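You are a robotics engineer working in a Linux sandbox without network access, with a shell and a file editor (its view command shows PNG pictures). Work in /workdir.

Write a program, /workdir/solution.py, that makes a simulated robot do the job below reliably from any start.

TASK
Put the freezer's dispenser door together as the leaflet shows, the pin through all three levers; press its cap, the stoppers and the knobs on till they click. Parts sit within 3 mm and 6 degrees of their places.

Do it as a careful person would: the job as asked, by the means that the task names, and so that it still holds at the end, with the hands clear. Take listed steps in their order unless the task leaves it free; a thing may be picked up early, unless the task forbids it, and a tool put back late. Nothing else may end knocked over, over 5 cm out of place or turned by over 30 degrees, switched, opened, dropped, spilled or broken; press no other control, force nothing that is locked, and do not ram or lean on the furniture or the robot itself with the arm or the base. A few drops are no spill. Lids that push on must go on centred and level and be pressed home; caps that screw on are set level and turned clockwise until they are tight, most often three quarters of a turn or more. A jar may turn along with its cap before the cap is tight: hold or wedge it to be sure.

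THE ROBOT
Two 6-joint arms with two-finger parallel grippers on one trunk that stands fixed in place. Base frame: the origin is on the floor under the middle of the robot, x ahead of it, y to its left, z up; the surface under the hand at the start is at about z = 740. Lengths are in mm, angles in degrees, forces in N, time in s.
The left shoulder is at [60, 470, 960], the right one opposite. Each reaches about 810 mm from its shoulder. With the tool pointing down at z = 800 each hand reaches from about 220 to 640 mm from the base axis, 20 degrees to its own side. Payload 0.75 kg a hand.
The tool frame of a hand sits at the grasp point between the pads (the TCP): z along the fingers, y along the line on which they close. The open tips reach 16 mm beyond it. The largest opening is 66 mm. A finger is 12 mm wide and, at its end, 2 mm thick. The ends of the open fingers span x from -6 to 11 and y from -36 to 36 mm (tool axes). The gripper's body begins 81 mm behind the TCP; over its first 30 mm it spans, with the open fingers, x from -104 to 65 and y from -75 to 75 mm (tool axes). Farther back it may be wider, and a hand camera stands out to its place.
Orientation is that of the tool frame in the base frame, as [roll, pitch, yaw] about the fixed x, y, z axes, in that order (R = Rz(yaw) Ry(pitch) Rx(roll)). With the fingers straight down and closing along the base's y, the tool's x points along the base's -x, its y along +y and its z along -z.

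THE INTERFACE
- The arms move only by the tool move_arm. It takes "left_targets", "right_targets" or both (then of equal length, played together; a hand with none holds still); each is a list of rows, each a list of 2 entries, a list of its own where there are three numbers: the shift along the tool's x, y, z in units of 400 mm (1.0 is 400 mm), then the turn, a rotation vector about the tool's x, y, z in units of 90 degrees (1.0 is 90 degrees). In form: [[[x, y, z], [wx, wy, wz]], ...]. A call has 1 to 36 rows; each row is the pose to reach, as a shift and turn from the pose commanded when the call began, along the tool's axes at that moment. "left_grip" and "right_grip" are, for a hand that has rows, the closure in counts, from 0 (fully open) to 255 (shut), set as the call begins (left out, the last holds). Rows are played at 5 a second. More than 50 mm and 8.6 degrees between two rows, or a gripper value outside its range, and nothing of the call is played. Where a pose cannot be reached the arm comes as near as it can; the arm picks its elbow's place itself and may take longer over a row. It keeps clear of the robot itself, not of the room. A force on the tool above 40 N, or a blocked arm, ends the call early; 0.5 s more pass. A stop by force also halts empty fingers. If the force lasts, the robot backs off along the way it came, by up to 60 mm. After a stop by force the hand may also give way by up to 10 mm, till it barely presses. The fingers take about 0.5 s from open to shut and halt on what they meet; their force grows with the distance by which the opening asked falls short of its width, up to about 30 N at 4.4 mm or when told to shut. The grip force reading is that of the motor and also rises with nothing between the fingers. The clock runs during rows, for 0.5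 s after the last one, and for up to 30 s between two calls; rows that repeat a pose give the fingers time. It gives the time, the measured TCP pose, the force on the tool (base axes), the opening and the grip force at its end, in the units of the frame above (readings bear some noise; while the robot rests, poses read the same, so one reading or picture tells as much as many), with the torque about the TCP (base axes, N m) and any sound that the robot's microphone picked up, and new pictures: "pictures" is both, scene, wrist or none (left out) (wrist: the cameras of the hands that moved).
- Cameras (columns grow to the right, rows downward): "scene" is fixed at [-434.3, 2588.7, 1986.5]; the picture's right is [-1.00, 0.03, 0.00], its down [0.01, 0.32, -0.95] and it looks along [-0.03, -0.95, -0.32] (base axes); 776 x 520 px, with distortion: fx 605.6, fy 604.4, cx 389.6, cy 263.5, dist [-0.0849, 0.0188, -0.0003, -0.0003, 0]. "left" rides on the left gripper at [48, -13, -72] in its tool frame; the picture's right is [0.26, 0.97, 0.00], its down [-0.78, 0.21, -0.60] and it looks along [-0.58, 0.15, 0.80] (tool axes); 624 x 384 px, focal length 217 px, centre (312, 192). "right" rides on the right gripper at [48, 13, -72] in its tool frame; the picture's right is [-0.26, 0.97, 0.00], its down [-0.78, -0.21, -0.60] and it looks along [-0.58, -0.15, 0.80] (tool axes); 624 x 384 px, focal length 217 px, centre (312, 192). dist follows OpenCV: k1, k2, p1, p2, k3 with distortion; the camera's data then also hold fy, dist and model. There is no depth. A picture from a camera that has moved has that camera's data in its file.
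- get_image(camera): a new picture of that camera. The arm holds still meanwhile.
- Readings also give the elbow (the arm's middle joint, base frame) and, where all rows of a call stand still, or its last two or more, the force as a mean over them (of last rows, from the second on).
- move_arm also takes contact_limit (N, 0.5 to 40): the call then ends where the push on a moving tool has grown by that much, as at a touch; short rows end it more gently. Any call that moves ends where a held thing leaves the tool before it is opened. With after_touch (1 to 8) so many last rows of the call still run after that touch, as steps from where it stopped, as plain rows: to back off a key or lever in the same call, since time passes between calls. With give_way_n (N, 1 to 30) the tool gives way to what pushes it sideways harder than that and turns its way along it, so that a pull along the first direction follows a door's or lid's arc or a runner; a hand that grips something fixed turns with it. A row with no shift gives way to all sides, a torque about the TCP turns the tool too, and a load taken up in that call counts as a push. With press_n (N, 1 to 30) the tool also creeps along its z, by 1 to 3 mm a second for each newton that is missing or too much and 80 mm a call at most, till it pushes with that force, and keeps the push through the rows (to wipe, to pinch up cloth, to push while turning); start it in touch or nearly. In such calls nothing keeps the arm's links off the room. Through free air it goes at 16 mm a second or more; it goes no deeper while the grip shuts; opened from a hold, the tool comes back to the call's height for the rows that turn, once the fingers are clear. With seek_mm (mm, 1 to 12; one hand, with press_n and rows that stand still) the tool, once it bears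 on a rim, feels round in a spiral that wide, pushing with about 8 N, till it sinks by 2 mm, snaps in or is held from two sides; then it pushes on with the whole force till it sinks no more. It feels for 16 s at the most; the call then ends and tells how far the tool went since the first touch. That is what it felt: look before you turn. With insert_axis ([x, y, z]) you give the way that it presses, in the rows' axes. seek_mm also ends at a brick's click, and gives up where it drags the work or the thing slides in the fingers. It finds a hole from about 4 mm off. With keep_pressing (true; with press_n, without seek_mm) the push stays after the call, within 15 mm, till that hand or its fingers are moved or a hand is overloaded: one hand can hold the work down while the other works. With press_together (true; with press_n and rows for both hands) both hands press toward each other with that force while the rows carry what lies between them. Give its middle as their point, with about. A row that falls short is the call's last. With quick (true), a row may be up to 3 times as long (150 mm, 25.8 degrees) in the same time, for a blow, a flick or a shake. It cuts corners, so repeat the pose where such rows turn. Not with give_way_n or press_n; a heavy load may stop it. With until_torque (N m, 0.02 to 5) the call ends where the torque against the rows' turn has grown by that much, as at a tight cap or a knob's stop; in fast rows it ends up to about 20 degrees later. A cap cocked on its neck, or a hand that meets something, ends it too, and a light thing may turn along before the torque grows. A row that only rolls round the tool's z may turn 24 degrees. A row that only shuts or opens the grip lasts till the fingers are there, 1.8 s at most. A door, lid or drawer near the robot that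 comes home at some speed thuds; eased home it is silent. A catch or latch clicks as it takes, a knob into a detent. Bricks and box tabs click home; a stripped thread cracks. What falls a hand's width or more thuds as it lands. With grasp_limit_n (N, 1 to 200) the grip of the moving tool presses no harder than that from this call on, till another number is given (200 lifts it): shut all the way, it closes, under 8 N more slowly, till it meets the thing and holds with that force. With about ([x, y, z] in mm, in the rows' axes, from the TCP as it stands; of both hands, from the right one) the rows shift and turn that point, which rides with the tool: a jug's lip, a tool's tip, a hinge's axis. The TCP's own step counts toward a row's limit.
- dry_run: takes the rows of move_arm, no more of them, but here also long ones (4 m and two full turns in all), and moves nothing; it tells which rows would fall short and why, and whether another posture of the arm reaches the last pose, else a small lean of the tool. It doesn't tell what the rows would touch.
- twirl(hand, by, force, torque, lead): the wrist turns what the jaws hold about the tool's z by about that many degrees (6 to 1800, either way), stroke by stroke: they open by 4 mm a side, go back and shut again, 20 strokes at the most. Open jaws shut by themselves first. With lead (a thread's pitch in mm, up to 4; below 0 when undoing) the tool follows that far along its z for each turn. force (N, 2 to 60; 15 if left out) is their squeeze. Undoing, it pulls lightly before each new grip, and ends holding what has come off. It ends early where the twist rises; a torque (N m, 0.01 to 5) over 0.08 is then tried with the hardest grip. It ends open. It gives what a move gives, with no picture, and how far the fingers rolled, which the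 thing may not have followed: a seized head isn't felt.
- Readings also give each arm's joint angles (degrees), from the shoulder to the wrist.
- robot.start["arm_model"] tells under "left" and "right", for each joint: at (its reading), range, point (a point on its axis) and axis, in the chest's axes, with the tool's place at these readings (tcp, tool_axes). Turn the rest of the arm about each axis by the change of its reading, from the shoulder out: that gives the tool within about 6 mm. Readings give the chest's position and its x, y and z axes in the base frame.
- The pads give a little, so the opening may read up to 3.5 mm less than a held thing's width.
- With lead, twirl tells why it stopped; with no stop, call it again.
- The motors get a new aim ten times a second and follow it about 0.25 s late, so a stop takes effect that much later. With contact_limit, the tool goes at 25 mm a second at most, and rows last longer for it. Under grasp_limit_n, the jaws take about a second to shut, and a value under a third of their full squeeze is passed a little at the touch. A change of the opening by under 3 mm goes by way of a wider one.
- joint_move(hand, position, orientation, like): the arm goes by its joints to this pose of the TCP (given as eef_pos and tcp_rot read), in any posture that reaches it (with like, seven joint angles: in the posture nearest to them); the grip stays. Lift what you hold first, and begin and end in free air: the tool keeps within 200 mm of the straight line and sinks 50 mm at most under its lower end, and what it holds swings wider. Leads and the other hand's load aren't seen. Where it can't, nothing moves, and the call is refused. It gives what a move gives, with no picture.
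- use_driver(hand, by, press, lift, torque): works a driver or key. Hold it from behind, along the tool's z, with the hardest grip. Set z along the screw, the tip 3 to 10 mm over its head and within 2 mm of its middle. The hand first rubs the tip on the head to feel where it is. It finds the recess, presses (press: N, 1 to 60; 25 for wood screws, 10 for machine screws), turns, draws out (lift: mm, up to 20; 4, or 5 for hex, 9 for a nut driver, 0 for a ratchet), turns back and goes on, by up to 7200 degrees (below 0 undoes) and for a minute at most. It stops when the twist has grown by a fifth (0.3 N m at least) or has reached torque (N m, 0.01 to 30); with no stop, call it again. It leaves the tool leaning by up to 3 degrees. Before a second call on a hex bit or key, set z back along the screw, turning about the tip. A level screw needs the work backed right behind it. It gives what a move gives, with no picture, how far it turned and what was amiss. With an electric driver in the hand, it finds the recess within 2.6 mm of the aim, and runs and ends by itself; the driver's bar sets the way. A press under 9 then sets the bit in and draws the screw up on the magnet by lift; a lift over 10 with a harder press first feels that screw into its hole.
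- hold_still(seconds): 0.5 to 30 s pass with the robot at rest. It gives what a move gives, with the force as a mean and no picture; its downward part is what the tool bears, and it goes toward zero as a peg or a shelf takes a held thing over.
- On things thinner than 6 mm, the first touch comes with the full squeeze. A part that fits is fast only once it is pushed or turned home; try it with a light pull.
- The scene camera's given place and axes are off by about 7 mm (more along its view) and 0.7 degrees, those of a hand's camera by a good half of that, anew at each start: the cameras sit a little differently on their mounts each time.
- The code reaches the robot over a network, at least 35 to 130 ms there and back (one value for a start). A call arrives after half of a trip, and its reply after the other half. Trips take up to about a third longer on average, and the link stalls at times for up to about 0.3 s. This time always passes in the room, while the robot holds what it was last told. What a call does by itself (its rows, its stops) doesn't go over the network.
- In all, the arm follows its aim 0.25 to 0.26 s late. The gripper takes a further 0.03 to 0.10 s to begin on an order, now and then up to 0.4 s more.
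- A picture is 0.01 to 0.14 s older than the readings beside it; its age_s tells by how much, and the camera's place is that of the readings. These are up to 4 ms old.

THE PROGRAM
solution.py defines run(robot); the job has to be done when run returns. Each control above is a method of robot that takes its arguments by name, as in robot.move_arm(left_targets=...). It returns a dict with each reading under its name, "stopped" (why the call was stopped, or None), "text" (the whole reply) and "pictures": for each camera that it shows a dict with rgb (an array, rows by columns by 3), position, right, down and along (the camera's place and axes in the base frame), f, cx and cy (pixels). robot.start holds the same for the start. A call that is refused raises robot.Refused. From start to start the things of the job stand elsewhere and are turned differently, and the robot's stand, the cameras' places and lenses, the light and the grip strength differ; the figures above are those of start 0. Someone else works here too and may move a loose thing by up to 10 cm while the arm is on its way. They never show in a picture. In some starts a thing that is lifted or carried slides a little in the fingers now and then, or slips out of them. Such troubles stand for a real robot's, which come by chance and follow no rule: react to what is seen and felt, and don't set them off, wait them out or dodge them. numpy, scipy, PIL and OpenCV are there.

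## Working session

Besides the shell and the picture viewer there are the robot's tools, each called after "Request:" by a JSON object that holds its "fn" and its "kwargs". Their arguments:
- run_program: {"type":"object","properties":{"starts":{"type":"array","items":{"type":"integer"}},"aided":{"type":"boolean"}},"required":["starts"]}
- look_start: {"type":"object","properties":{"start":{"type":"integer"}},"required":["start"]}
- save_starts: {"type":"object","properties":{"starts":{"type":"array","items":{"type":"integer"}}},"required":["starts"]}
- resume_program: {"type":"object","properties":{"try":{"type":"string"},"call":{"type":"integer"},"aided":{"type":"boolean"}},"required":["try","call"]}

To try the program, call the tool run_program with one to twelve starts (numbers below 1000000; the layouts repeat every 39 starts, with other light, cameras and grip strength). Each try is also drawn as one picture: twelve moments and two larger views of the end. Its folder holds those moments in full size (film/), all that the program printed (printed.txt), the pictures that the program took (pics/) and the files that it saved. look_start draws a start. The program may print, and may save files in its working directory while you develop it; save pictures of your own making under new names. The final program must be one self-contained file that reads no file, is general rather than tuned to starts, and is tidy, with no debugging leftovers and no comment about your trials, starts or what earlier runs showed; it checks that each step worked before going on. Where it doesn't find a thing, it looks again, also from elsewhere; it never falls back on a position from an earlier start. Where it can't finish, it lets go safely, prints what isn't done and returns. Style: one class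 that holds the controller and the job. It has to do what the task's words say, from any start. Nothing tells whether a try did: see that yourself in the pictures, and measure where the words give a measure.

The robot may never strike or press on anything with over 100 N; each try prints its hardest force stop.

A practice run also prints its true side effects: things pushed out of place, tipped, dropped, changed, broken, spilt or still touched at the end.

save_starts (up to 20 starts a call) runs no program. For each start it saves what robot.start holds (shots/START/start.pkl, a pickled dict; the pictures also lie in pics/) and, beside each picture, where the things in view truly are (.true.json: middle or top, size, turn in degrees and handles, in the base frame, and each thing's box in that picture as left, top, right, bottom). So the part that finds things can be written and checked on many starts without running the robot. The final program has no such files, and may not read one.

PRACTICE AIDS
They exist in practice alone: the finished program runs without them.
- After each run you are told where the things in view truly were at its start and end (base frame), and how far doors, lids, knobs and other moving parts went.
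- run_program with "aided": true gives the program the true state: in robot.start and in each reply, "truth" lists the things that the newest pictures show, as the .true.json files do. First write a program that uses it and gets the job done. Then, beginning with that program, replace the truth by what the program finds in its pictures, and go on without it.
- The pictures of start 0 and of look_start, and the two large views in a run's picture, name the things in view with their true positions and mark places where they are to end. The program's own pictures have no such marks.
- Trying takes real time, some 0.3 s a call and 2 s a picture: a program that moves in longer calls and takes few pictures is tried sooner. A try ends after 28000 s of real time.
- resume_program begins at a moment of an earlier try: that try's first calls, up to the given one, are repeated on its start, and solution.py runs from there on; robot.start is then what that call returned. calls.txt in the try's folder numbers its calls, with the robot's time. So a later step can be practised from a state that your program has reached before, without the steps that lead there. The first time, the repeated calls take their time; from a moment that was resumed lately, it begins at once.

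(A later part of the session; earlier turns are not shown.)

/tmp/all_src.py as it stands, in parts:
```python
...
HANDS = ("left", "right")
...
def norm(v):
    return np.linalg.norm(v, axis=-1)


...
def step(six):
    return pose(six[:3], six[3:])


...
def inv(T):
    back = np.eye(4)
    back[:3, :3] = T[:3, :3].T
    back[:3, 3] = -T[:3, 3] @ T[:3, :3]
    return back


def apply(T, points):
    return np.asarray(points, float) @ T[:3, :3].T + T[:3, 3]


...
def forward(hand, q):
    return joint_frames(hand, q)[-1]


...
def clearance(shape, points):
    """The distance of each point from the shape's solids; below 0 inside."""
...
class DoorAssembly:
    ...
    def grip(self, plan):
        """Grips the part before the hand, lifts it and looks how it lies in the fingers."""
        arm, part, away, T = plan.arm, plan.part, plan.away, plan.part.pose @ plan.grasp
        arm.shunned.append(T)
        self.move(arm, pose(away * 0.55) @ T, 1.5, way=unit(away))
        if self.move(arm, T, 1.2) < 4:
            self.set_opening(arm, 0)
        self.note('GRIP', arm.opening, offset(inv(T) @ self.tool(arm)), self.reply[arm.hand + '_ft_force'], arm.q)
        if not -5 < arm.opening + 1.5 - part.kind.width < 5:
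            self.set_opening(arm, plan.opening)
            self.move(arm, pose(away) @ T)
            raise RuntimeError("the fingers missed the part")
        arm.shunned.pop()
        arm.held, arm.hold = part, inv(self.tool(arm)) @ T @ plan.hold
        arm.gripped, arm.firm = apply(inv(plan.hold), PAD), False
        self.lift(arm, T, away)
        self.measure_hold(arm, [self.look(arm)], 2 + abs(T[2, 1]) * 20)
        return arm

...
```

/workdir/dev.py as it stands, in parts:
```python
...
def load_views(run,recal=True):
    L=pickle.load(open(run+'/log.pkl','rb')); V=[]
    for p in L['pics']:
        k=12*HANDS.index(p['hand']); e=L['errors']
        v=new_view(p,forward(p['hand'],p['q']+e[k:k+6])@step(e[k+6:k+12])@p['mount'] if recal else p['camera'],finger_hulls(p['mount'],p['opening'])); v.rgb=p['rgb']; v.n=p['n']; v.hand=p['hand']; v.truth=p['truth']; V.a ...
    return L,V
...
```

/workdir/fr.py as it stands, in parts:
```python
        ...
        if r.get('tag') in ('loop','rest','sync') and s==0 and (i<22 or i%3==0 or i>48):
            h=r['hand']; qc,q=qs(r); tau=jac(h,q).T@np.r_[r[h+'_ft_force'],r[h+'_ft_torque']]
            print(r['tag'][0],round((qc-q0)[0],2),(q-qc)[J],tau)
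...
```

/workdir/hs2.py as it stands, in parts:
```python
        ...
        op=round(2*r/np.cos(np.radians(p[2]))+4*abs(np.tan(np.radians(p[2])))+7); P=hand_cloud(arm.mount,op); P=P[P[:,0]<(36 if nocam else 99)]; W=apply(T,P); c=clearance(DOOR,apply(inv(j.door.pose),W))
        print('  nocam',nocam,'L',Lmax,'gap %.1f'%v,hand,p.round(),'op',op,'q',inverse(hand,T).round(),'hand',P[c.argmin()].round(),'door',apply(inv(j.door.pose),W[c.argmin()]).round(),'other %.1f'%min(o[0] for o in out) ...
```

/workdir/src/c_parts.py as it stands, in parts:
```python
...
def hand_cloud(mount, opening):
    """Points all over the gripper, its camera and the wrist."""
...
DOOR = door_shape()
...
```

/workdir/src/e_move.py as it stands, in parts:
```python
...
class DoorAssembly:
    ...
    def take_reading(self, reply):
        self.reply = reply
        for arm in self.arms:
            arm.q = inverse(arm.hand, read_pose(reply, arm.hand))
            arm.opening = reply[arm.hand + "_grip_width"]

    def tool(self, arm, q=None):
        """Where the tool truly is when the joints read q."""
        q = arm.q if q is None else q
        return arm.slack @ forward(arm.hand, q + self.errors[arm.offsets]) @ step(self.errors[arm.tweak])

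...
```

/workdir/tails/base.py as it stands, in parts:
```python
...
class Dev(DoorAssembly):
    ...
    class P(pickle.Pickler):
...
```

```bash
cd /workdir
cat > blk2.py <<'E'
import pickle,glob
from dev import *
for r,lo,hi in [('54',54,70),('54',106,166),('65',76,90),('65',130,143),('67',58,75),('67',118,134),('89',54,68),('89',137,149)]:
    L=pickle.load(open('runs/023_start'+r+'/log.pkl','rb')); e=L['errors']; D=L['door']; print(r,'door',D[:3,3])
    log={n:d for n,_,d in L['log']}
    for m in L['moves']:
        if lo<=m['n']<=hi:
            h=m['hand']; k=12*HANDS.index(h); tool=lambda q: forward(h,q+e[k:k+6])@step(e[k+6:k+12]); T=tool(m['q']); G=tool(m['path'][-1])
            mount=[p['mount'] for p in L['pics'] if p['hand']==h][-1]; P=hand_cloud(mount,log[m['n']][h+'_grip_width']); W=apply(inv(D)@T,P); c=clearance(DOOR,W); i=c.argmin()
            miss=T[:3,3]-G[:3,3]
            if norm(miss)>3 and norm(T[:3,3]-D[:3,3])<220: print('  ',m['n'],'tcp',apply(inv(D),T[:3,3]).round(),'miss',miss.round(),'F',log[m['n']][h+'_ft_force'],'M',log[m['n']][h+'_ft_torque'],'gap %.1f'%c[i],P[i].round(),W[i].round())
E
OMP_NUM_THREADS=1 python blk2.py
```

```text
54 door [516.12  52.64 846.05]
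   58 tcp [ 91. -90. -46.] miss [ 2. -4. -2.] F [-8.4, -5.5, 2.5] M [0.04, 0.03, 0.05] gap 5.6 [-26. -39. -38.] [  40. -123.  -44.]
   59 tcp [ 92. -87. -42.] miss [ 3. -1.  1.] F [-0.6, -0.9, 0.9] M [-0.02, 0.08, 0.12] gap 5.0 [-30. -42. -45.] [  36. -127.  -39.]
   63 tcp [ 98. -76. -48.] miss [ 7. -3. 17.] F [-16.6, -16.4, 14.0] M [0.03, 0.4, 0.42] gap 0.8 [ -2. -50. -79.] [  30. -122.   -3.]
   64 tcp [ 97. -77. -49.] miss [ 7. -3. 16.] F [2.3, -5.6, 15.6] M [-0.48, 0.98, 0.57] gap 0.9 [ -2. -50. -79.] [  30. -122.   -3.]
   65 tcp [ 98. -77. -49.] miss [ 7. -3. 16.] F [1.3, -7.1, 17.8] M [-0.46, 1.19, 0.64] gap 1.0 [ -2. -50. -79.] [  30. -123.   -3.]
   66 tcp [ 98. -77. -49.] miss [ 7. -3. 16.] F [-3.9, -8.5, 18.8] M [-0.38, 1.05, 0.35] gap 1.2 [ -2. -50. -79.] [  30. -123.   -3.]
   67 tcp [ 98. -77. -49.] miss [ 7. -3. 16.] F [-15.2, -15.7, 21.1] M [-0.2, 1.0, 0.34] gap 1.2 [ -2. -50. -79.] [  31. -123.   -3.]
   68 tcp [ 98. -77. -49.] miss [ 7. -3. 16.] F [0.0, -7.8, 20.8] M [-0.46, 1.3, 0.6] gap 1.1 [ -2. -50. -79.] [  31. -123.   -3.]
   69 tcp [ 98. -77. -49.] miss [ 7. -3. 16.] F [-7.0, -11.3, 20.6] M [-0.43, 1.35, 0.64] gap 1.2 [ -2. -50. -79.] [  31. -123.   -3.]
   70 tcp [ 99. -78. -49.] miss [ 8. -4. 16.] F [-1.1, -8.5, 20.2] M [-0.3, 1.41, 0.63] gap 1.4 [ -2. -50. -79.] [  31. -123.   -3.]
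54 door [516.12  52.64 846.05]
   107 tcp [  85. -108.  -55.] miss [ -3.  -5. -26.] F [3.0, 0.0, 2.8] M [-0.01, 0.17, 0.05] gap 0.9 [-33.  45. -53.] [  33. -119.    1.]
   109 tcp [ 89. -96. -72.] miss [ -1. -10. -29.] F [-7.5, -8.0, 2.8] M [0.05, -0.01, 0.13] gap 0.7 [-26.  45. -68.] [  33. -122.  -13.]
   110 tcp [ 88. -98. -71.] miss [ -2. -11. -28.] F [9.3, 0.0, -8.7] M [0.2, 0.07, 0.15] gap 0.9 [-33.  45. -53.] [  36. -108.  -15.]
   111 tcp [ 91. -93. -56.] miss [  1.  -7. -13.] F [6.2, -1.2, -6.2] M [0.03, -0.03, 0.2] gap 2.0 [-26.  45. -68.] [  34. -120.    2.]
   112 tcp [ 91. -89. -45.] miss [ 1. -2. -2.] F [8.5, 1.6, -5.4] M [0.11, 0.09, 0.23] gap 6.9 [ 21.  42. -45.] [  39. -127.  -40.]
   116 tcp [ 96. -82. -49.] miss [  4. -13.  11.] F [5.7, 2.1, 1.0] M [-0.03, 0.14, 0.17] gap 6.5 [ 28.  46. -47.] [  40. -126.  -48.]
   118 tcp [ 97. -81. -45.] miss [2. 1. 4.] F [9.6, 1.5, -4.1] M [0.19, 0.0, 0.28] gap 6.7 [ 28.  46. -47.] [  41. -125.  -45.]
   119 tcp [ 85. -92.  -8.] miss [-5. 13. 20.] F [9.9, 6.5, -3.8] M [-0.04, 0.07, 0.03] gap 4.5 [ 20.  40. -38.] [  38. -125.   -8.]
   131 tcp [-103.  104.  141.] miss [ 3.  2. -3.] F [6.2, -5.9, 1.7] M [-0.05, -0.06, -0.01] gap 120.7 [-3. 33. 16.] [-79. 127. 125.]
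   133 tcp [ -9.  18. 140.] miss [ 1.  3. -4.] F [-9.4, 8.8, -3.4] M [-0.03, -0.13, -0.02] gap 99.4 [  8. -35.  16.] [-36.  -5. 122.]
   149 tcp [ -20. -112.  151.] miss [-10.   9.   7.] F [-8.3, -7.9, -3.5] M [0.0, -0.04, -0.06] gap 111.0 [ 8. 35. 16.] [-46. -89. 133.]
   152 tcp [ 83. -99. -23.] miss [-4.  7. 10.] F [-6.5, -5.7, 3.7] M [0.05, 0.02, 0.11] gap 4.7 [-23. -36. -30.] [  38. -125.  -23.]
   154 tcp [ 92. -90. -28.] miss [ 3.  1. 19.] F [-16.8, -18.9, 12.3] M [0.16, 0.22, 0.47] gap 5.9 [-26. -39. -38.] [  41. -122.  -26.]
   155 tcp [ 92. -87. -40.] miss [3. 4. 7.] F [-6.0, -6.4, 4.2] M [-0.01, 0.22, 0.22] gap 4.5 [-30. -42. -45.] [  36. -126.  -35.]
   158 tcp [ 96. -78. -51.] miss [ 5. -4. 14.] F [-19.5, -20.5, 13.5] M [0.51, 0.22, 0.49] gap 0.2 [ -2. -50. -79.] [  29. -122.   -3.]
   159 tcp [ 95. -78. -51.] miss [ 5. -4. 13.] F [-11.6, -18.0, 12.4] M [0.25, 0.56, 0.88] gap 0.1 [ -2. -50. -79.] [  29. -122.   -3.]
   160 tcp [ 95. -78. -51.] miss [ 5. -4. 13.] F [-7.4, -14.0, 11.6] M [0.19, 0.62, 0.87] gap 0.1 [ -2. -50. -79.] [  29. -122.   -3.]
   161 tcp [ 96. -78. -51.] miss [ 5. -4. 13.] F [-4.4, -13.2, 12.1] M [0.14, 0.62, 0.72] gap 0.2 [ -2. -50. -79.] [  29. -122.   -3.]
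   162 tcp [ 96. -77. -50.] miss [ 5. -4. 14.] F [-9.2, -15.8, 11.9] M [0.27, 0.58, 0.76] gap 0.2 [ -2. -50. -79.] [  29. -122.   -3.]
   163 tcp [ 96. -77. -50.] miss [ 6. -4. 14.] F [-19.9, -23.2, 13.7] M [0.49, 0.26, 0.76] gap 0.0 [ -2. -50. -79.] [  29. -122.   -3.]
   164 tcp [ 96. -78. -51.] miss [ 6. -4. 14.] F [-12.6, -18.7, 12.5] M [0.39, 0.42, 1.0] gap 0.2 [ -2. -50. -79.] [  29. -122.   -3.]
   165 tcp [ 97. -78. -51.] miss [ 6. -4. 14.] F [-2.9, -14.0, 12.3] M [0.11, 0.75, 1.04] gap 0.2 [ -2. -50. -79.] [  30. -122.   -3.]
   166 tcp [  85. -104.  -50.] miss [ -2.   2. -18.] F [15.7, 7.3, -3.6] M [-0.09, 0.39, 0.08] gap 1.6 [ 23. -45. -53.] [  35. -114.    2.]
65 door [515.74 -45.13 846.  ]
   79 tcp [ 81.  94. -37.] miss [-0.  1. -3.] F [-11.3, 5.6, 2.5] M [-0.02, -0.07, 0.01] gap 9.2 [-26. -36. -38.] [ 43. 107.   5.]
   83 tcp [ 89.  72. -26.] miss [ 6. -3. 26.] F [-23.6, 13.3, 10.4] M [0.01, -0.09, -0.03] gap 7.8 [ 28. -42. -47.] [ 43. 123. -26.]
   84 tcp [ 89.  72. -26.] miss [ 6. -3. 26.] F [-16.7, 8.6, 8.5] M [-0.05, -0.05, 0.03] gap 8.0 [ 28. -42. -47.] [ 43. 123. -26.]
   85 tcp [ 88.  72. -24.] miss [ 5. -3. 28.] F [-17.1, 10.0, 10.0] M [0.07, -0.02, 0.01] gap 7.4 [ 23. -42. -53.] [ 42. 125. -17.]
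   86 tcp [ 89.  71. -20.] miss [ 6. -4. 32.] F [-27.1, 14.0, 10.9] M [-0.05, -0.04, -0.01] gap 7.9 [ 23. -42. -53.] [ 42. 125. -13.]
   87 tcp [ 85.  74. -36.] miss [ 2. -1. 16.] F [-15.6, 7.6, 9.5] M [0.0, -0.01, 0.03] gap 4.7 [ 28. -42. -47.] [ 38. 125. -35.]
   88 tcp [ 87.  73. -28.] miss [ 4. -2. 24.] F [-22.6, 12.7, 10.7] M [0.03, -0.04, 0.05] gap 6.2 [ 28. -42. -47.] [ 41. 124. -28.]
   89 tcp [ 88.  72. -23.] miss [ 5. -3. 29.] F [-25.3, 13.8, 10.2] M [0.0, -0.07, 0.04] gap 7.4 [ 28. -42. -47.] [ 42. 123. -23.]
   90 tcp [ 88.  72. -26.] miss [ 5. -3. 26.] F [-22.6, 12.5, 10.1] M [0.02, 0.02, -0.04] gap 6.9 [ 28. -42. -47.] [ 42. 123. -26.]
65 door [515.74 -45.13 846.  ]
   130 tcp [ 80.  93. -42.] miss [ -6.   2. -29.] F [-7.1, 4.3, 2.2] M [-0.01, 0.02, -0.09] gap 7.0 [-23.  33. -30.] [ 42. 124. -36.]
   132 tcp [ 82.  86. -38.] miss [-1.  0. -6.] F [-5.2, 2.5, 0.1] M [0.07, 0.07, -0.03] gap 4.8 [-26.  36. -38.] [ 39. 125. -32.]
   133 tcp [ 80.  86. -39.] miss [-3.  0. -6.] F [-1.1, 0.1, 0.1] M [-0.09, 0.07, 0.0] gap 4.1 [-26.  36. -38.] [ 37. 125. -32.]
   134 tcp [ 81.  86. -38.] miss [-2.  1. -5.] F [1.8, -1.3, -1.4] M [0.01, 0.02, 0.03] gap 5.0 [-26.  36. -38.] [ 39. 125. -31.]
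   135 tcp [ 84.  85. -36.] miss [ 1. -0. -4.] F [10.6, -6.6, -3.2] M [0.06, 0.08, -0.06] gap 5.8 [-26.  36. -38.] [ 40. 124. -30.]
   136 tcp [ 83.  77. -41.] miss [ 2. -3. 16.] F [-23.4, 13.7, 10.2] M [-0.01, 0.06, -0.03] gap 1.7 [-30.  39. -45.] [ 36. 123. -34.]
   137 tcp [ 86.  76. -36.] miss [ 5. -3. 20.] F [-26.8, 13.7, 10.9] M [-0.01, -0.04, 0.05] gap 3.2 [-30.  39. -45.] [ 38. 122. -30.]
   138 tcp [ 83.  77. -44.] miss [ 2. -2. 13.] F [-10.1, 5.4, 8.4] M [0.04, -0.1, 0.02] gap 2.5 [-30.  39. -45.] [ 36. 124. -37.]
   139 tcp [ 86.  77. -34.] miss [ 5. -3. 22.] F [-26.0, 13.6, 11.1] M [0.03, -0.06, 0.02] gap 4.2 [-30.  39. -45.] [ 39. 123. -28.]
   140 tcp [ 84.  78. -40.] miss [ 3. -2. 16.] F [-11.6, 7.2, 9.2] M [0.01, 0.05, -0.07] gap 3.4 [-30.  39. -45.] [ 37. 124. -33.]
   141 tcp [ 85.  77. -36.] miss [ 5. -2. 21.] F [-26.2, 14.1, 10.1] M [-0.01, -0.12, 0.0] gap 3.6 [-30.  39. -45.] [ 38. 123. -29.]
   142 tcp [ 84.  78. -42.] miss [ 3. -1. 15.] F [-19.2, 11.1, 9.2] M [-0.01, -0.08, 0.0] gap 3.5 [-30.  39. -45.] [ 37. 125. -34.]
   143 tcp [ 87.  77. -36.] miss [ 6. -2. 20.] F [-11.4, 7.0, 9.0] M [0.05, 0.03, -0.06] gap 4.7 [-30.  39. -45.] [ 39. 123. -30.]
67 door [522.91  47.96 846.16]
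   58 tcp [119. -77. -16.] miss [-2. -1. -5.] F [8.2, 3.1, -1.9] M [-0.05, 0.04, 0.09] gap 5.7 [ 60.  23. -75.] [  35. -127.   -7.]
   61 tcp [121. -73. -32.] miss [ 1. -3. -1.] F [11.1, 5.0, -4.4] M [-0.04, 0.06, 0.21] gap 0.8 [ 60.  23. -75.] [  35. -122.  -23.]
   62 tcp [122. -72. -30.] miss [ 2. -2.  1.] F [-1.0, -3.5, 2.0] M [-0.02, 0.02, 0.32] gap 1.7 [ 60.  23. -75.] [  37. -122.  -22.]
   63 tcp [123. -72. -30.] miss [ 3. -2.  1.] F [1.6, -0.6, 0.9] M [-0.11, 0.07, 0.19] gap 2.0 [ 60.  23. -75.] [  37. -121.  -22.]
   68 tcp [125. -68. -44.] miss [ 8. -4. 11.] F [-4.3, -6.3, 6.1] M [0.03, 0.12, 0.28] gap -0.1 [ 64.  24. -82.] [  33. -121.  -36.]
   69 tcp [126. -67. -45.] miss [ 8. -3. 10.] F [4.7, 0.5, 6.1] M [0.15, 0.14, 0.1] gap -1.4 [ 64.  24. -82.] [  33. -120.  -38.]
   70 tcp [126. -67. -45.] miss [ 8. -3. 10.] F [7.7, 3.5, 6.3] M [0.22, 0.06, 0.05] gap -1.5 [ 64.  24. -82.] [  33. -120.  -38.]
   71 tcp [126. -68. -45.] miss [ 8. -3. 10.] F [7.7, 2.3, 6.4] M [0.22, 0.07, 0.22] gap -1.4 [ 64.  24. -82.] [  33. -120.  -38.]
   72 tcp [125. -66. -44.] miss [ 8. -2. 10.] F [5.6, 1.5, 4.3] M [0.05, 0.01, 0.2] gap -1.7 [ 64.  24. -82.] [  33. -120.  -38.]
   73 tcp [126. -67. -45.] miss [ 8. -3. 10.] F [8.1, 1.7, 5.2] M [0.51, -0.3, 0.23] gap -1.8 [ 64.  24. -82.] [  33. -120.  -38.]
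   74 tcp [126. -67. -45.] miss [ 8. -3. 10.] F [4.9, 0.6, 5.3] M [0.44, -0.3, 0.13] gap -1.9 [ 64.  24. -82.] [  33. -120.  -39.]
   75 tcp [125. -66. -45.] miss [ 8. -2. 10.] F [6.7, 2.7, 5.0] M [0.16, 0.01, 0.13] gap -1.7 [ 64.  24. -82.] [  33. -120.  -38.]
67 door [522.91  47.96 846.16]
   120 tcp [ 91. -68. -25.] miss [ -8.   4. -10.] F [-4.8, -5.9, 4.3] M [0.03, 0.22, 0.09] gap -1.6 [-33. -21. -53.] [ 31. -82.  -2.]
   127 tcp [120. -71. -45.] miss [10. -4. 13.] F [0.1, -2.5, 12.6] M [-0.59, 1.19, 0.12] gap -4.4 [-48. -12. -94.] [  29. -114.   -9.]
   128 tcp [120. -71. -45.] miss [11. -4. 14.] F [14.3, 6.3, 14.0] M [-0.91, 1.8, 0.15] gap -5.0 [-48. -12. -94.] [  30. -114.  -10.]
   129 tcp [120. -71. -45.] miss [11. -4. 14.] F [16.2, 7.3, 14.5] M [-0.82, 1.95, 0.33] gap -4.9 [-48. -12. -94.] [  30. -114.  -10.]
   130 tcp [120. -72. -46.] miss [11. -5. 13.] F [9.8, 2.0, 14.3] M [-0.84, 1.86, 0.08] gap -4.8 [-48. -12. -94.] [  30. -114.  -10.]
   131 tcp [120. -72. -46.] miss [11. -5. 13.] F [12.4, 3.4, 13.0] M [-0.85, 1.84, 0.16] gap -4.8 [-48. -12. -94.] [  30. -114.  -10.]
   132 tcp [121. -72. -46.] miss [12. -5. 13.] F [19.4, 9.3, 13.0] M [-0.96, 2.05, 0.09] gap -4.8 [-48. -12. -94.] [  30. -114.  -10.]
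   133 tcp [120. -72. -46.] miss [11. -5. 13.] F [21.2, 9.1, 12.7] M [-0.87, 1.99, 0.15] gap -4.7 [-48. -12. -94.] [  30. -114.  -10.]
   134 tcp [120. -72. -46.] miss [11. -5. 13.] F [13.2, 4.6, 13.4] M [-0.88, 1.99, 0.23] gap -4.8 [-48. -12. -94.] [  30. -114.  -10.]
89 door [ 469.69 -103.49  846.01]
   58 tcp [ 87.  35. -62.] miss [-2. -0. -5.] F [2.0, 0.6, 0.1] M [-0.05, 0.0, 0.06] gap 7.8 [-33.  44. -53.] [ 52. -24. -29.]
   59 tcp [ 93.  36. -49.] miss [4. 1. 8.] F [12.0, 7.0, -3.6] M [-0.05, -0.01, 0.08] gap 12.5 [-33.  44. -53.] [ 56. -23. -17.]
   61 tcp [ 81.  46. -76.] miss [1. 1. 3.] F [-1.1, -0.3, 2.3] M [-0.09, 0.05, -0.06] gap 0.9 [-33.  44. -53.] [ 45. -13. -43.]
   62 tcp [ 80.  43. -82.] miss [-1. -2. -3.] F [-7.4, -5.5, 1.2] M [0.03, -0.01, -0.05] gap -1.0 [-48.  23. -94.] [ 33. -12.  -1.]
   65 tcp [ 81.  45. -74.] miss [1. 0. 5.] F [-8.5, -5.2, 1.1] M [0.07, -0.02, 0.01] gap 1.5 [-33.  44. -53.] [ 45. -14. -42.]
   68 tcp [ 82.  45. -74.] miss [2. 1. 5.] F [2.9, 2.7, -1.9] M [0.03, -0.08, -0.02] gap 2.1 [-33.  44. -53.] [ 46. -14. -41.]
89 door [ 469.69 -103.49  846.01]
   138 tcp [100.  39. -36.] miss [ 2. -3. -4.] F [-9.8, -5.3, 1.6] M [-0.01, -0.07, -0.02] gap 17.1 [ 28.  43. -47.] [52.  3.  1.]
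   140 tcp [ 92.  44. -56.] miss [-1. -1. -4.] F [12.3, 8.2, -3.3] M [-0.09, 0.09, -0.01] gap 4.6 [ 68.  26. -82.] [ 49. -47. -12.]
   142 tcp [ 90.  48. -66.] miss [ 3.  0. 10.] F [2.5, -1.4, 9.7] M [-0.12, 0.49, 0.19] gap 1.5 [ 68.  26. -82.] [ 45. -44. -24.]
   143 tcp [ 90.  48. -66.] miss [ 3.  1. 10.] F [-3.8, -4.0, 11.0] M [-0.19, 0.6, 0.16] gap 2.0 [ 68.  26. -82.] [ 46. -43. -24.]
   144 tcp [ 90.  49. -66.] miss [ 3.  1. 10.] F [-7.6, -6.3, 13.8] M [-0.26, 0.56, -0.03] gap 2.1 [ 68.  26. -82.] [ 46. -43. -25.]
   145 tcp [ 90.  49. -66.] miss [ 3.  2. 10.] F [1.6, -1.2, 14.2] M [-0.37, 0.76, 0.18] gap 2.4 [ 68.  26. -82.] [ 46. -43. -25.]
   146 tcp [ 91.  49. -67.] miss [ 5.  2. 10.] F [3.6, -0.6, 15.4] M [-0.38, 0.94, 0.26] gap 3.3 [ 21.  62. -79.] [29.  6.  3.]
   147 tcp [ 92.  49. -65.] miss [ 5.  1. 11.] F [8.3, 4.7, 6.2] M [-0.46, 0.72, -0.04] gap 2.8 [ 68.  26. -82.] [ 47. -43. -25.]
   148 tcp [ 92.  49. -66.] miss [ 5.  2. 10.] F [1.1, -1.9, 15.5] M [-0.5, 0.95, 0.2] gap 3.1 [ 68.  26. -82.] [ 47. -43. -25.]
   149 tcp [ 92.  49. -66.] miss [ 5.  2. 10.] F [0.2, -2.3, 18.1] M [-0.49, 1.08, 0.22] gap 2.9 [ 68.  26. -82.] [ 47. -43. -25.]
```

```bash
cd /workdir && cat > blk3.py <<'E'
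import pickle,glob
from dev import *
for r,lo,hi in [('65',76,92),('65',130,143),('44',56,64),('58',78,90)]:
    L=pickle.load(open('runs/023_start'+r+'/log.pkl','rb')); e=L['errors']; print(r,e[:24])
    log={n:d for n,_,d in L['log']}
    for m in L['moves']:
        if lo<=m['n']<=hi: print('  ',m['n'],'want',m['path'][-1].round(1),'aim',m['aim'].round(1),'got',m['q'].round(1),log[m['n']][m['hand']+'_joint angles'][:4],m['sag'][1].round(1))
E
OMP_NUM_THREADS=1 python blk3.py; grep -v "joints allow\|stops so far" runs/023_start65/texts.txt | cut -c1-200 | head
```

```text
65 [ 1.23 -0.05 -0.09 -1.27  3.71 -0.51  0.48  0.54  0.28  0.33  0.14 -0.    0.78 -0.08  0.11 -0.37 -0.29 -1.66 -0.06 -0.46 -0.02 -0.23  0.05 -0.01]
   77 want [-26.6  60.8  51.8 -61.5  47.7  95.1] aim [-26.9  59.2  50.8 -61.5  47.6  95.1] got [-26.6  61.   51.6 -61.5  47.4  95.4] [26.6, 61.0, 0.0, 51.6] [-0.1  1.2  0.3  0.5]
   79 want [-27.9  64.9  46.3 -60.6  47.2  93. ] aim [-28.2  64.3  45.4 -60.6  47.1  93. ] got [-27.8  65.   46.6 -60.4  47.2  93.4] [27.8, 65.0, 0.0, 46.5] [-0.1  1.2  0.3  0.5]
   80 want [-27.9  64.9  46.3 -60.6  47.2  93. ] aim [-28.3  62.4  45.2 -60.7  47.1  92.7] got [-27.9  64.9  46.  -59.9  47.2  92.7] [27.9, 64.8, 0.0, 46.1] [-0.1  1.2  0.3  0.5]
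   81 want [-27.9  64.9  46.3 -60.6  47.2  93. ] aim [-27.9  63.3  46.2 -60.9  47.1  92.9] got [-27.9  64.9  45.9 -60.3  47.4  92.6] [27.9, 64.9, 0.0, 45.9] [-0.1  1.2  0.3  0.5]
   82 want [-27.9  64.9  46.3 -60.6  47.2  93. ] aim [-27.9  63.3  46.5 -61.   47.1  93. ] got [-27.9  65.   46.2 -60.6  47.2  92.8] [27.9, 65.0, 0.0, 46.2] [-0.1  1.2  0.3  0.5]
   83 want [-29.3  70.4  38.7 -58.9  47.1  89.7] aim [-29.7  69.7  37.8 -59.4  47.   89.7] got [-29.3  68.1  38.9 -59.3  46.9  90.4] [29.3, 68.0, 0.0, 39.0] [-0.1  1.2  0.3  0.5]
   84 want [-29.3  70.4  38.7 -58.9  47.1  89.7] aim [-29.4  69.8  37.7 -59.3  47.   89.5] got [-29.3  68.1  38.9 -59.1  46.7  90.1] [29.3, 68.0, 0.0, 39.0] [-0.4  1.1  0.3  0.5]
   85 want [-29.3  70.4  38.7 -58.9  47.1  89.7] aim [-29.4  69.8  37.6 -59.3  47.1  89.5] got [-29.3  68.   38.8 -59.3  47.   90. ] [29.3, 68.0, 0.0, 38.7] [-0.7  1.   0.3  0.5]
   86 want [-29.3  70.4  38.7 -58.9  47.1  89.7] aim [-29.4  69.8  37.6 -59.2  47.1  89.4] got [-29.3  67.9  38.2 -58.6  47.6  89.2] [29.3, 67.9, 0.0, 38.1] [-1.   1.   0.3  0.6]
   87 want [-29.3  70.4  38.7 -58.9  47.1  89.7] aim [-29.4  69.8  38.9 -59.3  47.1  89.5] got [-29.3  68.3  40.1 -59.3  46.8  89.9] [29.3, 68.2, 0.0, 40.2] [-1.3  1.   0.3  0.6]
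   88 want [-29.3  70.4  38.7 -58.9  47.1  89.7] aim [-29.4  69.8  37.6 -59.2  47.1  89.4] got [-29.3  68.   39.3 -59.2  46.9  89.8] [29.3, 68.0, 0.0, 39.3] [-1.7  1.   0.3  0.6]
   89 want [-29.3  70.4  38.7 -58.9  47.1  89.7] aim [-29.4  69.8  37.4 -59.2  47.1  89.4] got [-29.3  67.9  38.7 -59.   47.1  89.6] [29.3, 67.9, 0.0, 38.7] [-2.   1.   0.3  0.6]
   90 want [-29.3  70.4  38.7 -58.9  47.1  89.7] aim [-29.4  69.8  37.4 -59.2  47.1  89.4] got [-29.3  68.   39.1 -59.2  47.   89.9] [29.3, 68.0, 0.0, 39.1] [-2.3  1.   0.3  0.6]
   91 want [-26.7  61.1  51.2 -61.3  47.7  94.9] aim [-26.4  61.2  50.9 -61.5  47.8  94.7] got [-26.7  63.6  51.5 -61.7  47.3  95. ] [26.7, 63.6, 0.0, 51.4] [-2.7  1.   0.3  0.6]
   92 want [-26.7  63.6  51.5 -61.7  47.3  95. ] aim [-26.7  64.3  50.5 -61.9  47.4  94.7] got [-26.6  64.9  50.7 -61.4  47.6  94.4] [26.6, 64.9, 0.0, 50.8] [-2.1  0.9  0.4  0.6]
65 [ 1.23 -0.05 -0.09 -1.27  3.71 -0.51  0.48  0.54  0.28  0.33  0.14 -0.    0.78 -0.08  0.11 -0.37 -0.29 -1.66 -0.06 -0.46 -0.02 -0.23  0.05 -0.01]
   130 want [ -29.    64.3   39.8  -48.    50.2 -106.5] aim [ -29.4   66.4   38.4  -48.1   50.3 -106.8] got [ -29.1   66.7   40.   -47.9   50.  -106.3] [29.1, 66.7, 0.0, 40.1] [-2.1  0.9  0.4  0.6]
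   132 want [ -29.6   66.2   39.9  -49.    48.5 -105. ] aim [ -30.    65.6   38.5  -49.2   48.5 -105.3] got [ -29.6   66.7   39.8  -48.7   48.5 -105.4] [29.7, 66.7, 0.0, 39.9] [-2.1  0.9  0.4  0.6]
   133 want [ -29.6   66.2   39.9  -49.    48.5 -105. ] aim [ -29.3   65.1   39.6  -49.3   48.6 -105. ] got [ -29.6   66.8   39.8  -48.6   49.  -105.5] [29.6, 66.7, 0.0, 39.9] [-1.6  0.9  0.4  0.6]
   134 want [ -29.6   66.2   39.9  -49.    48.5 -105. ] aim [ -29.2   64.8   39.7  -49.5   48.4 -104.8] got [ -29.5   66.7   39.9  -49.1   48.8 -105. ] [29.5, 66.7, 0.0, 39.9] [-1.3  0.9  0.4  0.6]
   135 want [ -29.6   66.2   39.9  -49.    48.5 -105. ] aim [ -29.5   64.7   39.2  -49.5   48.3 -104.8] got [ -29.5   66.7   39.8  -49.3   48.2 -105. ] [29.5, 66.8, 0.0, 39.7] [-1.2  1.   0.4  0.6]
   136 want [ -30.2   69.5   38.1  -49.7   47.1 -104.1] aim [ -30.5   69.8   36.9  -50.1   47.  -103.9] got [ -30.3   67.9   38.5  -49.9   46.9 -104. ] [30.3, 68.0, 0.0, 38.5] [-1.   1.   0.4  0.6]
   137 want [ -30.2   69.5   38.1  -49.7   47.1 -104.1] aim [ -29.8   69.8   36.7  -50.1   47.  -103.9] got [ -30.3   67.8   38.   -49.9   46.8 -103.9] [30.2, 67.9, 0.0, 38.0] [-1.4  1.   0.4  0.7]
   138 want [ -30.2   69.5   38.1  -49.7   47.1 -104.1] aim [ -29.8   69.8   37.8  -50.1   47.1 -104. ] got [ -30.2   68.1   38.7  -50.    46.7 -103.4] [30.2, 68.1, 0.0, 38.7] [-1.8  1.   0.4  0.8]
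   139 want [ -30.2   69.5   38.1  -49.7   47.1 -104.1] aim [ -29.8   69.8   36.6  -50.    47.2 -104.1] got [ -30.1   67.8   37.7  -50.    47.3 -103.6] [30.1, 67.8, 0.0, 37.8] [-2.1  1.   0.4  0.8]
   140 want [ -30.2   69.5   38.1  -49.7   47.1 -104.1] aim [ -30.5   69.8   37.7  -50.    47.2 -104.1] got [ -30.1   68.    38.3  -50.2   47.2 -103.4] [30.1, 68.1, 0.0, 38.2] [-2.4  1.1  0.5  0.8]
   141 want [ -30.2   69.5   38.1  -49.7   47.1 -104.1] aim [ -30.5   69.8   36.7  -49.9   47.1 -104.2] got [ -30.1   67.9   37.8  -49.8   47.3 -104. ] [30.1, 67.9, 0.0, 37.8] [-2.7  1.1  0.5  0.8]
   142 want [ -30.2   69.5   38.1  -49.7   47.1 -104.1] aim [ -30.5   69.8   37.7  -49.9   47.1 -104.2] got [ -30.2   68.    38.4  -49.6   47.  -103.9] [30.1, 68.0, 0.0, 38.4] [-3.   1.1  0.5  0.8]
   143 want [ -30.2   69.5   38.1  -49.7   47.1 -104.1] aim [ -30.1   69.8   36.7  -49.9   47.1 -104.3] got [ -30.2   67.9   37.8  -49.6   46.7 -104. ] [30.1, 68.0, 0.0, 37.8] [-3.3  1.1  0.5  0.8]
44 [ 1.21 -0.27  0.46 -1.91  0.23 -0.59  0.04  0.42 -0.14  0.14  0.05 -0.    0.05 -0.09 -0.25  1.26 -1.06 -0.28  0.43 -0.6  -0.05 -0.22 -0.04 -0.  ]
   57 want [-34.6  66.8  26.  -18.5  45.8  38.7] aim [-35.   64.3  25.9 -18.5  45.7  38.7] got [-34.7  67.   26.  -18.5  46.3  39. ] [34.7, 67.0, 0.0, 26.0] [-0.1  1.2  0.3  0.5]
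   59 want [-34.8  67.8  28.1 -19.1  42.8  39.5] aim [-34.7  67.1  28.  -19.1  42.7  39.5] got [-34.8  67.7  28.3 -18.9  43.2  39.4] [34.7, 67.7, 0.0, 28.3] [-0.1  1.2  0.3  0.5]
   60 want [-34.8  67.8  28.1 -19.1  42.8  39.5] aim [-34.8  67.2  26.9 -19.2  42.5  39.5] got [-34.7  68.1  27.6 -19.1  42.9  39.5] [34.7, 68.2, 0.0, 27.5] [-0.2  1.1  0.3  0.5]
   61 want [-34.8  69.8  28.9 -20.2  40.2  41. ] aim [-34.7  69.   28.7 -20.3  39.9  41. ] got [-34.7  69.7  29.3 -20.   40.   41. ] [34.7, 69.7, 0.0, 29.3] [-0.   1.2  0.3  0.5]
   62 want [-34.8  69.8  28.9 -20.2  40.2  41. ] aim [-34.7  69.1  28.  -20.4  39.9  41. ] got [-34.7  70.8  26.7 -19.6  41.5  40.5] [34.7, 70.7, 0.0, 26.9] [-0.1  1.2  0.3  0.5]
   64 want [-34.8  66.4  25.1 -17.6  46.9  37.3] aim [-35.1  63.5  24.5 -17.9  46.5  37.5] got [-34.8  66.9  24.7 -17.8  47.2  37.6] [34.8, 66.9, 0.0, 24.6] [0.2 1.2 0.3 0.5]
58 [ 1.91 -0.41  0.16 -4.09  0.69  0.61 -0.08  0.92  0.26  0.26 -0.03  0.    0.28  0.11 -0.3   0.08 -1.46 -1.68  0.54 -0.29 -0.46 -0.23  0.08 -0.01]
   78 want [ -9.6 -22.  120.5   5.8  71.2  -8.7] aim [ -9.3 -22.8 120.2   5.6  71.7  -8.8] got [ -9.7 -22.1 120.5   5.4  71.8  -8.7] [9.7, -22.0, 0.0, 120.5] [-0.1  1.   0.3  0.5]
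   80 want [30.1 69.1 28.3 19.4 44.9 -6.8] aim [30.5 68.4 27.4 19.4 44.8 -6.8] got [30.4 68.9 28.6 19.  45.  -6.3] [30.4, 68.9, 0.0, 28.6] [-0.1  1.2  0.3  0.5]
   82 want [30.6 69.2 31.8 20.3 41.4 -8. ] aim [30.9 68.5 31.7 20.3 41.3 -8. ] got [30.6 69.3 31.5 19.9 41.8 -7.7] [30.6, 69.4, 0.0, 31.3] [-0.1  1.2  0.3  0.5]
   83 want [31.1 70.  34.7 21.6 37.7 -9.5] aim [31.4 69.2 34.9 21.8 37.3 -9.7] got [31.1 70.1 34.3 21.7 37.8 -9.3] [31.1, 70.0, 0.0, 34.5] [0.  1.2 0.3 0.5]
   84 want [31.1 70.  34.7 21.6 37.7 -9.5] aim [31.1 67.2 35.1 21.8 37.2 -9.7] got [31.2 69.8 35.1 21.7 37.1 -9.2] [31.2, 69.7, 0.0, 35.2] [0.1 1.2 0.3 0.5]
   85 want [31.1 70.  34.7 21.6 37.7 -9.5] aim [30.8 69.1 34.2 21.7 37.4 -9.8] got [31.2 69.8 34.9 21.8 37.2 -9.5] [31.2, 69.8, 0.0, 35.0] [-0.   1.2  0.2  0.4]
   86 want [31.1 70.  34.7 21.6 37.7 -9.5] aim [30.7 69.2 34.  21.7 37.5 -9.8] got [31.2 69.8 35.  21.9 37.2 -9.7] [31.2, 69.8, 0.0, 35.1] [-0.1  1.2  0.2  0.4]
   87 want [31.1 70.  34.7 21.6 37.7 -9.5] aim [30.7 69.3 33.9 21.6 37.6 -9.8] got [31.2 69.9 34.9 21.9 37.2 -9.7] [31.2, 69.8, 0.0, 35.1] [-0.1  1.2  0.2  0.4]
   88 want [31.1 70.  34.7 21.6 37.7 -9.5] aim [30.7 69.3 33.9 21.6 37.6 -9.8] got [31.2 70.2 34.2 21.8 38.  -9.5] [31.2, 70.3, 0.0, 34.0] [-0.1  1.2  0.2  0.5]
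   89 want [31.1 70.  34.7 21.6 37.7 -9.5] aim [30.7 67.5 35.  21.5 37.6 -9.8] got [31.2 70.2 34.3 21.6 37.9 -9.3] [31.2, 70.1, 0.0, 34.4] [-0.1  1.2  0.2  0.4]
```

View /workdir/runs/023_start65/film.png

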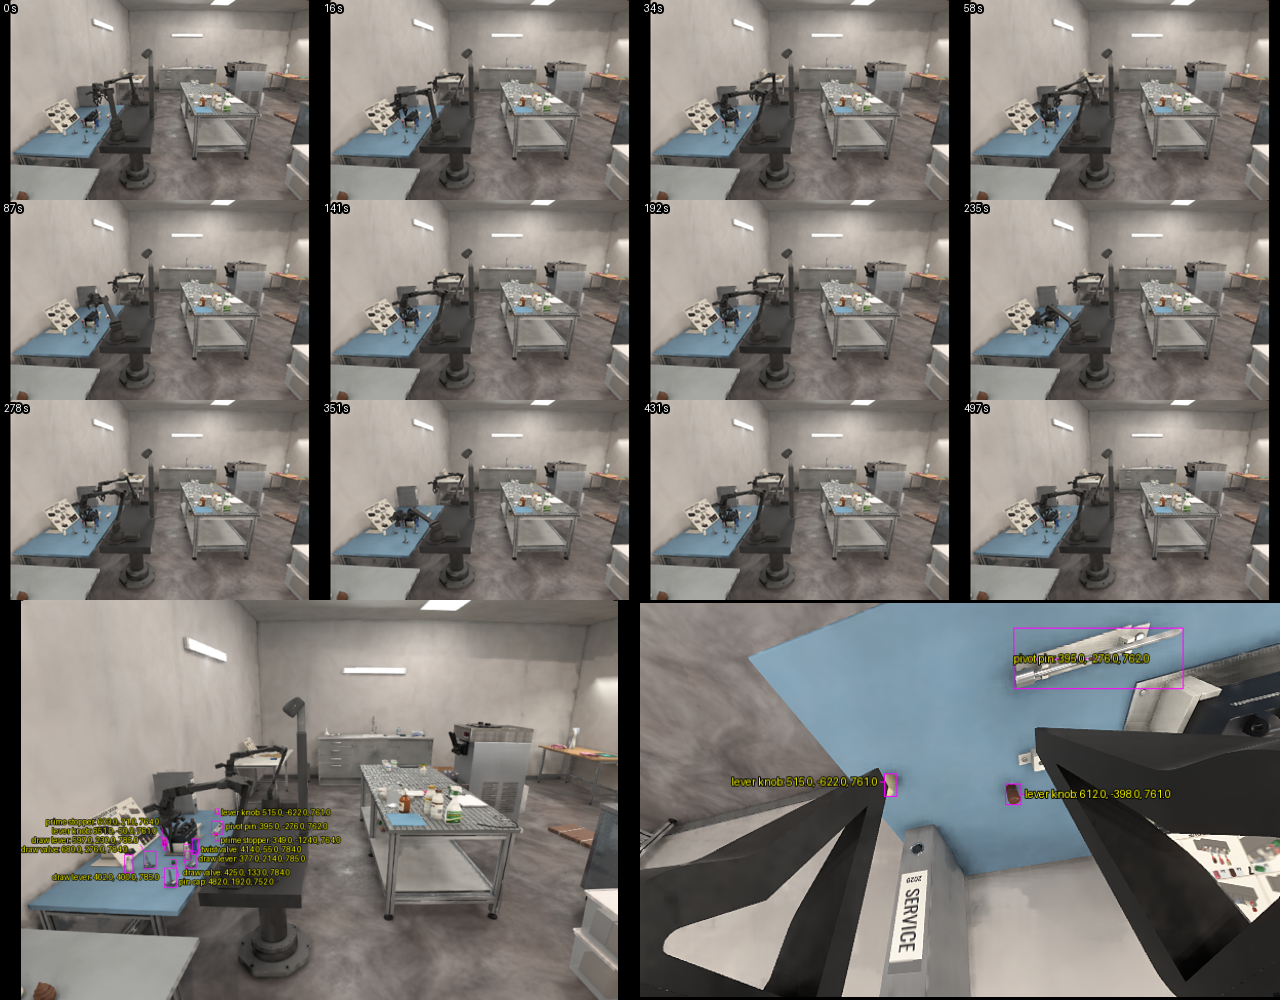

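```bash
cd /workdir && ls runs/023_start65/film runs/023_start65 | head -40; python - <<'E'
import pickle,numpy as np,glob
for s in (26,5,19,15,0):
    S=pickle.load(open('shots/%d/start.pkl'%s,'rb'))
    m=S['arm_model']['left']
    print(s,[ (j['range']) for j in m['joints']] if 'joints' in m else m.keys())
# highest j2 readings in all runs
for r in sorted(glob.glob('runs/02[23]_*')):
    L=pickle.load(open(r+'/log.pkl','rb'))
    for h in ('left','right'):
        M=[m for m in L['moves'] if m['hand']==h and m['path'][-1][1]>66.5]
        if M: m=max(M,key=lambda m:m['q'][1]); print(r,h,len(M),'max',m['q'].round(1),'want',m['path'][-1][1].round(1))
E
```

```text
runs/023_start65:
calls.txt
cp_map_125.pkl
cp_map_177.pkl
cp_map_53.pkl
film
film.png
log.pkl
notes.txt
pics
printed.txt
solution.py
texts.txt

runs/023_start65/film:
00_0s.png
01_16s.png
02_34s.png
03_58s.png
04_87s.png
05_141s.png
06_192s.png
07_235s.png
08_278s.png
09_351s.png
10_431s.png
11_497s.png
26 dict_keys(['at', 'range', 'point', 'axis', 'slides', 'tcp', 'tool_axes'])
5 dict_keys(['at', 'range', 'point', 'axis', 'slides', 'tcp', 'tool_axes'])
19 dict_keys(['at', 'range', 'point', 'axis', 'slides', 'tcp', 'tool_axes'])
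15 dict_keys(['at', 'range', 'point', 'axis', 'slides', 'tcp', 'tool_axes'])
0 dict_keys(['at', 'range', 'point', 'axis', 'slides', 'tcp', 'tool_axes'])
runs/023_start44 left 6 max [-34.7  70.8  26.7 -19.6  41.5  40.5] want 69.8
runs/023_start54 right 18 max [ 30.8  68.6  39.   47.6  41.1 110.6] want 69.6
runs/023_start58 left 1 max [-41.8  66.5  38.7  28.7  29.7 138. ] want 66.5
runs/023_start58 right 9 max [31.2 70.2 34.3 21.6 37.9 -9.3] want 70.0
runs/023_start65 left 25 max [ -28.8   68.3   39.4  -48.9   50.  -106.2] want 66.7
runs/023_start65 right 1 max [23.4 68.4 29.2 19.7 60.6 56.1] want 68.2
runs/023_start67 right 24 max [ 34.7  69.9  37.   32.9  26.  -24.8] want 70.3
runs/023_start89 right 32 max [30.2 70.2 34.6 35.8 64.2 38.9] want 70.1
```

```bash
cd /workdir && python - <<'E'
import cv2,glob,numpy as np,pickle
F=sorted(glob.glob('runs/023_start65/film/*.png'))
ims=[cv2.imread(F[k]) for k in (7,9)]
print(ims[0].shape)
out=[cv2.resize((255*(i[150:400,150:450]/255.)**.6).astype(np.uint8),None,fx=3,fy=3,interpolation=cv2.INTER_CUBIC) for i in ims]
cv2.imwrite('m.png',np.hstack(out))
S=pickle.load(open('shots/26/start.pkl','rb')); print(S['arm_model']['left']['range'])
E
sed -n 78,92p runs/023_start65/calls.txt | cut -c1-150
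```

```text
(400, 640, 3)
[[-175.0, 175.0], [-104.0, 70.0], [0.0, 0.0], [2.0, 178.0], [-175.0, 175.0], [-105.0, 126.0], [-175.0, 175.0]]
78 210.5 s get_image
79 212.4 s move_arm
80 213.6 s move_arm
81 214.9 s move_arm
82 216.1 s move_arm
83 217.8 s move_arm
84 219.4 s move_arm
85 221.0 s move_arm
86 222.7 s move_arm
87 224.5 s move_arm
88 225.9 s move_arm
89 227.6 s move_arm
90 229.2 s move_arm
91 231.1 s move_arm
92 232.3 s move_arm
```

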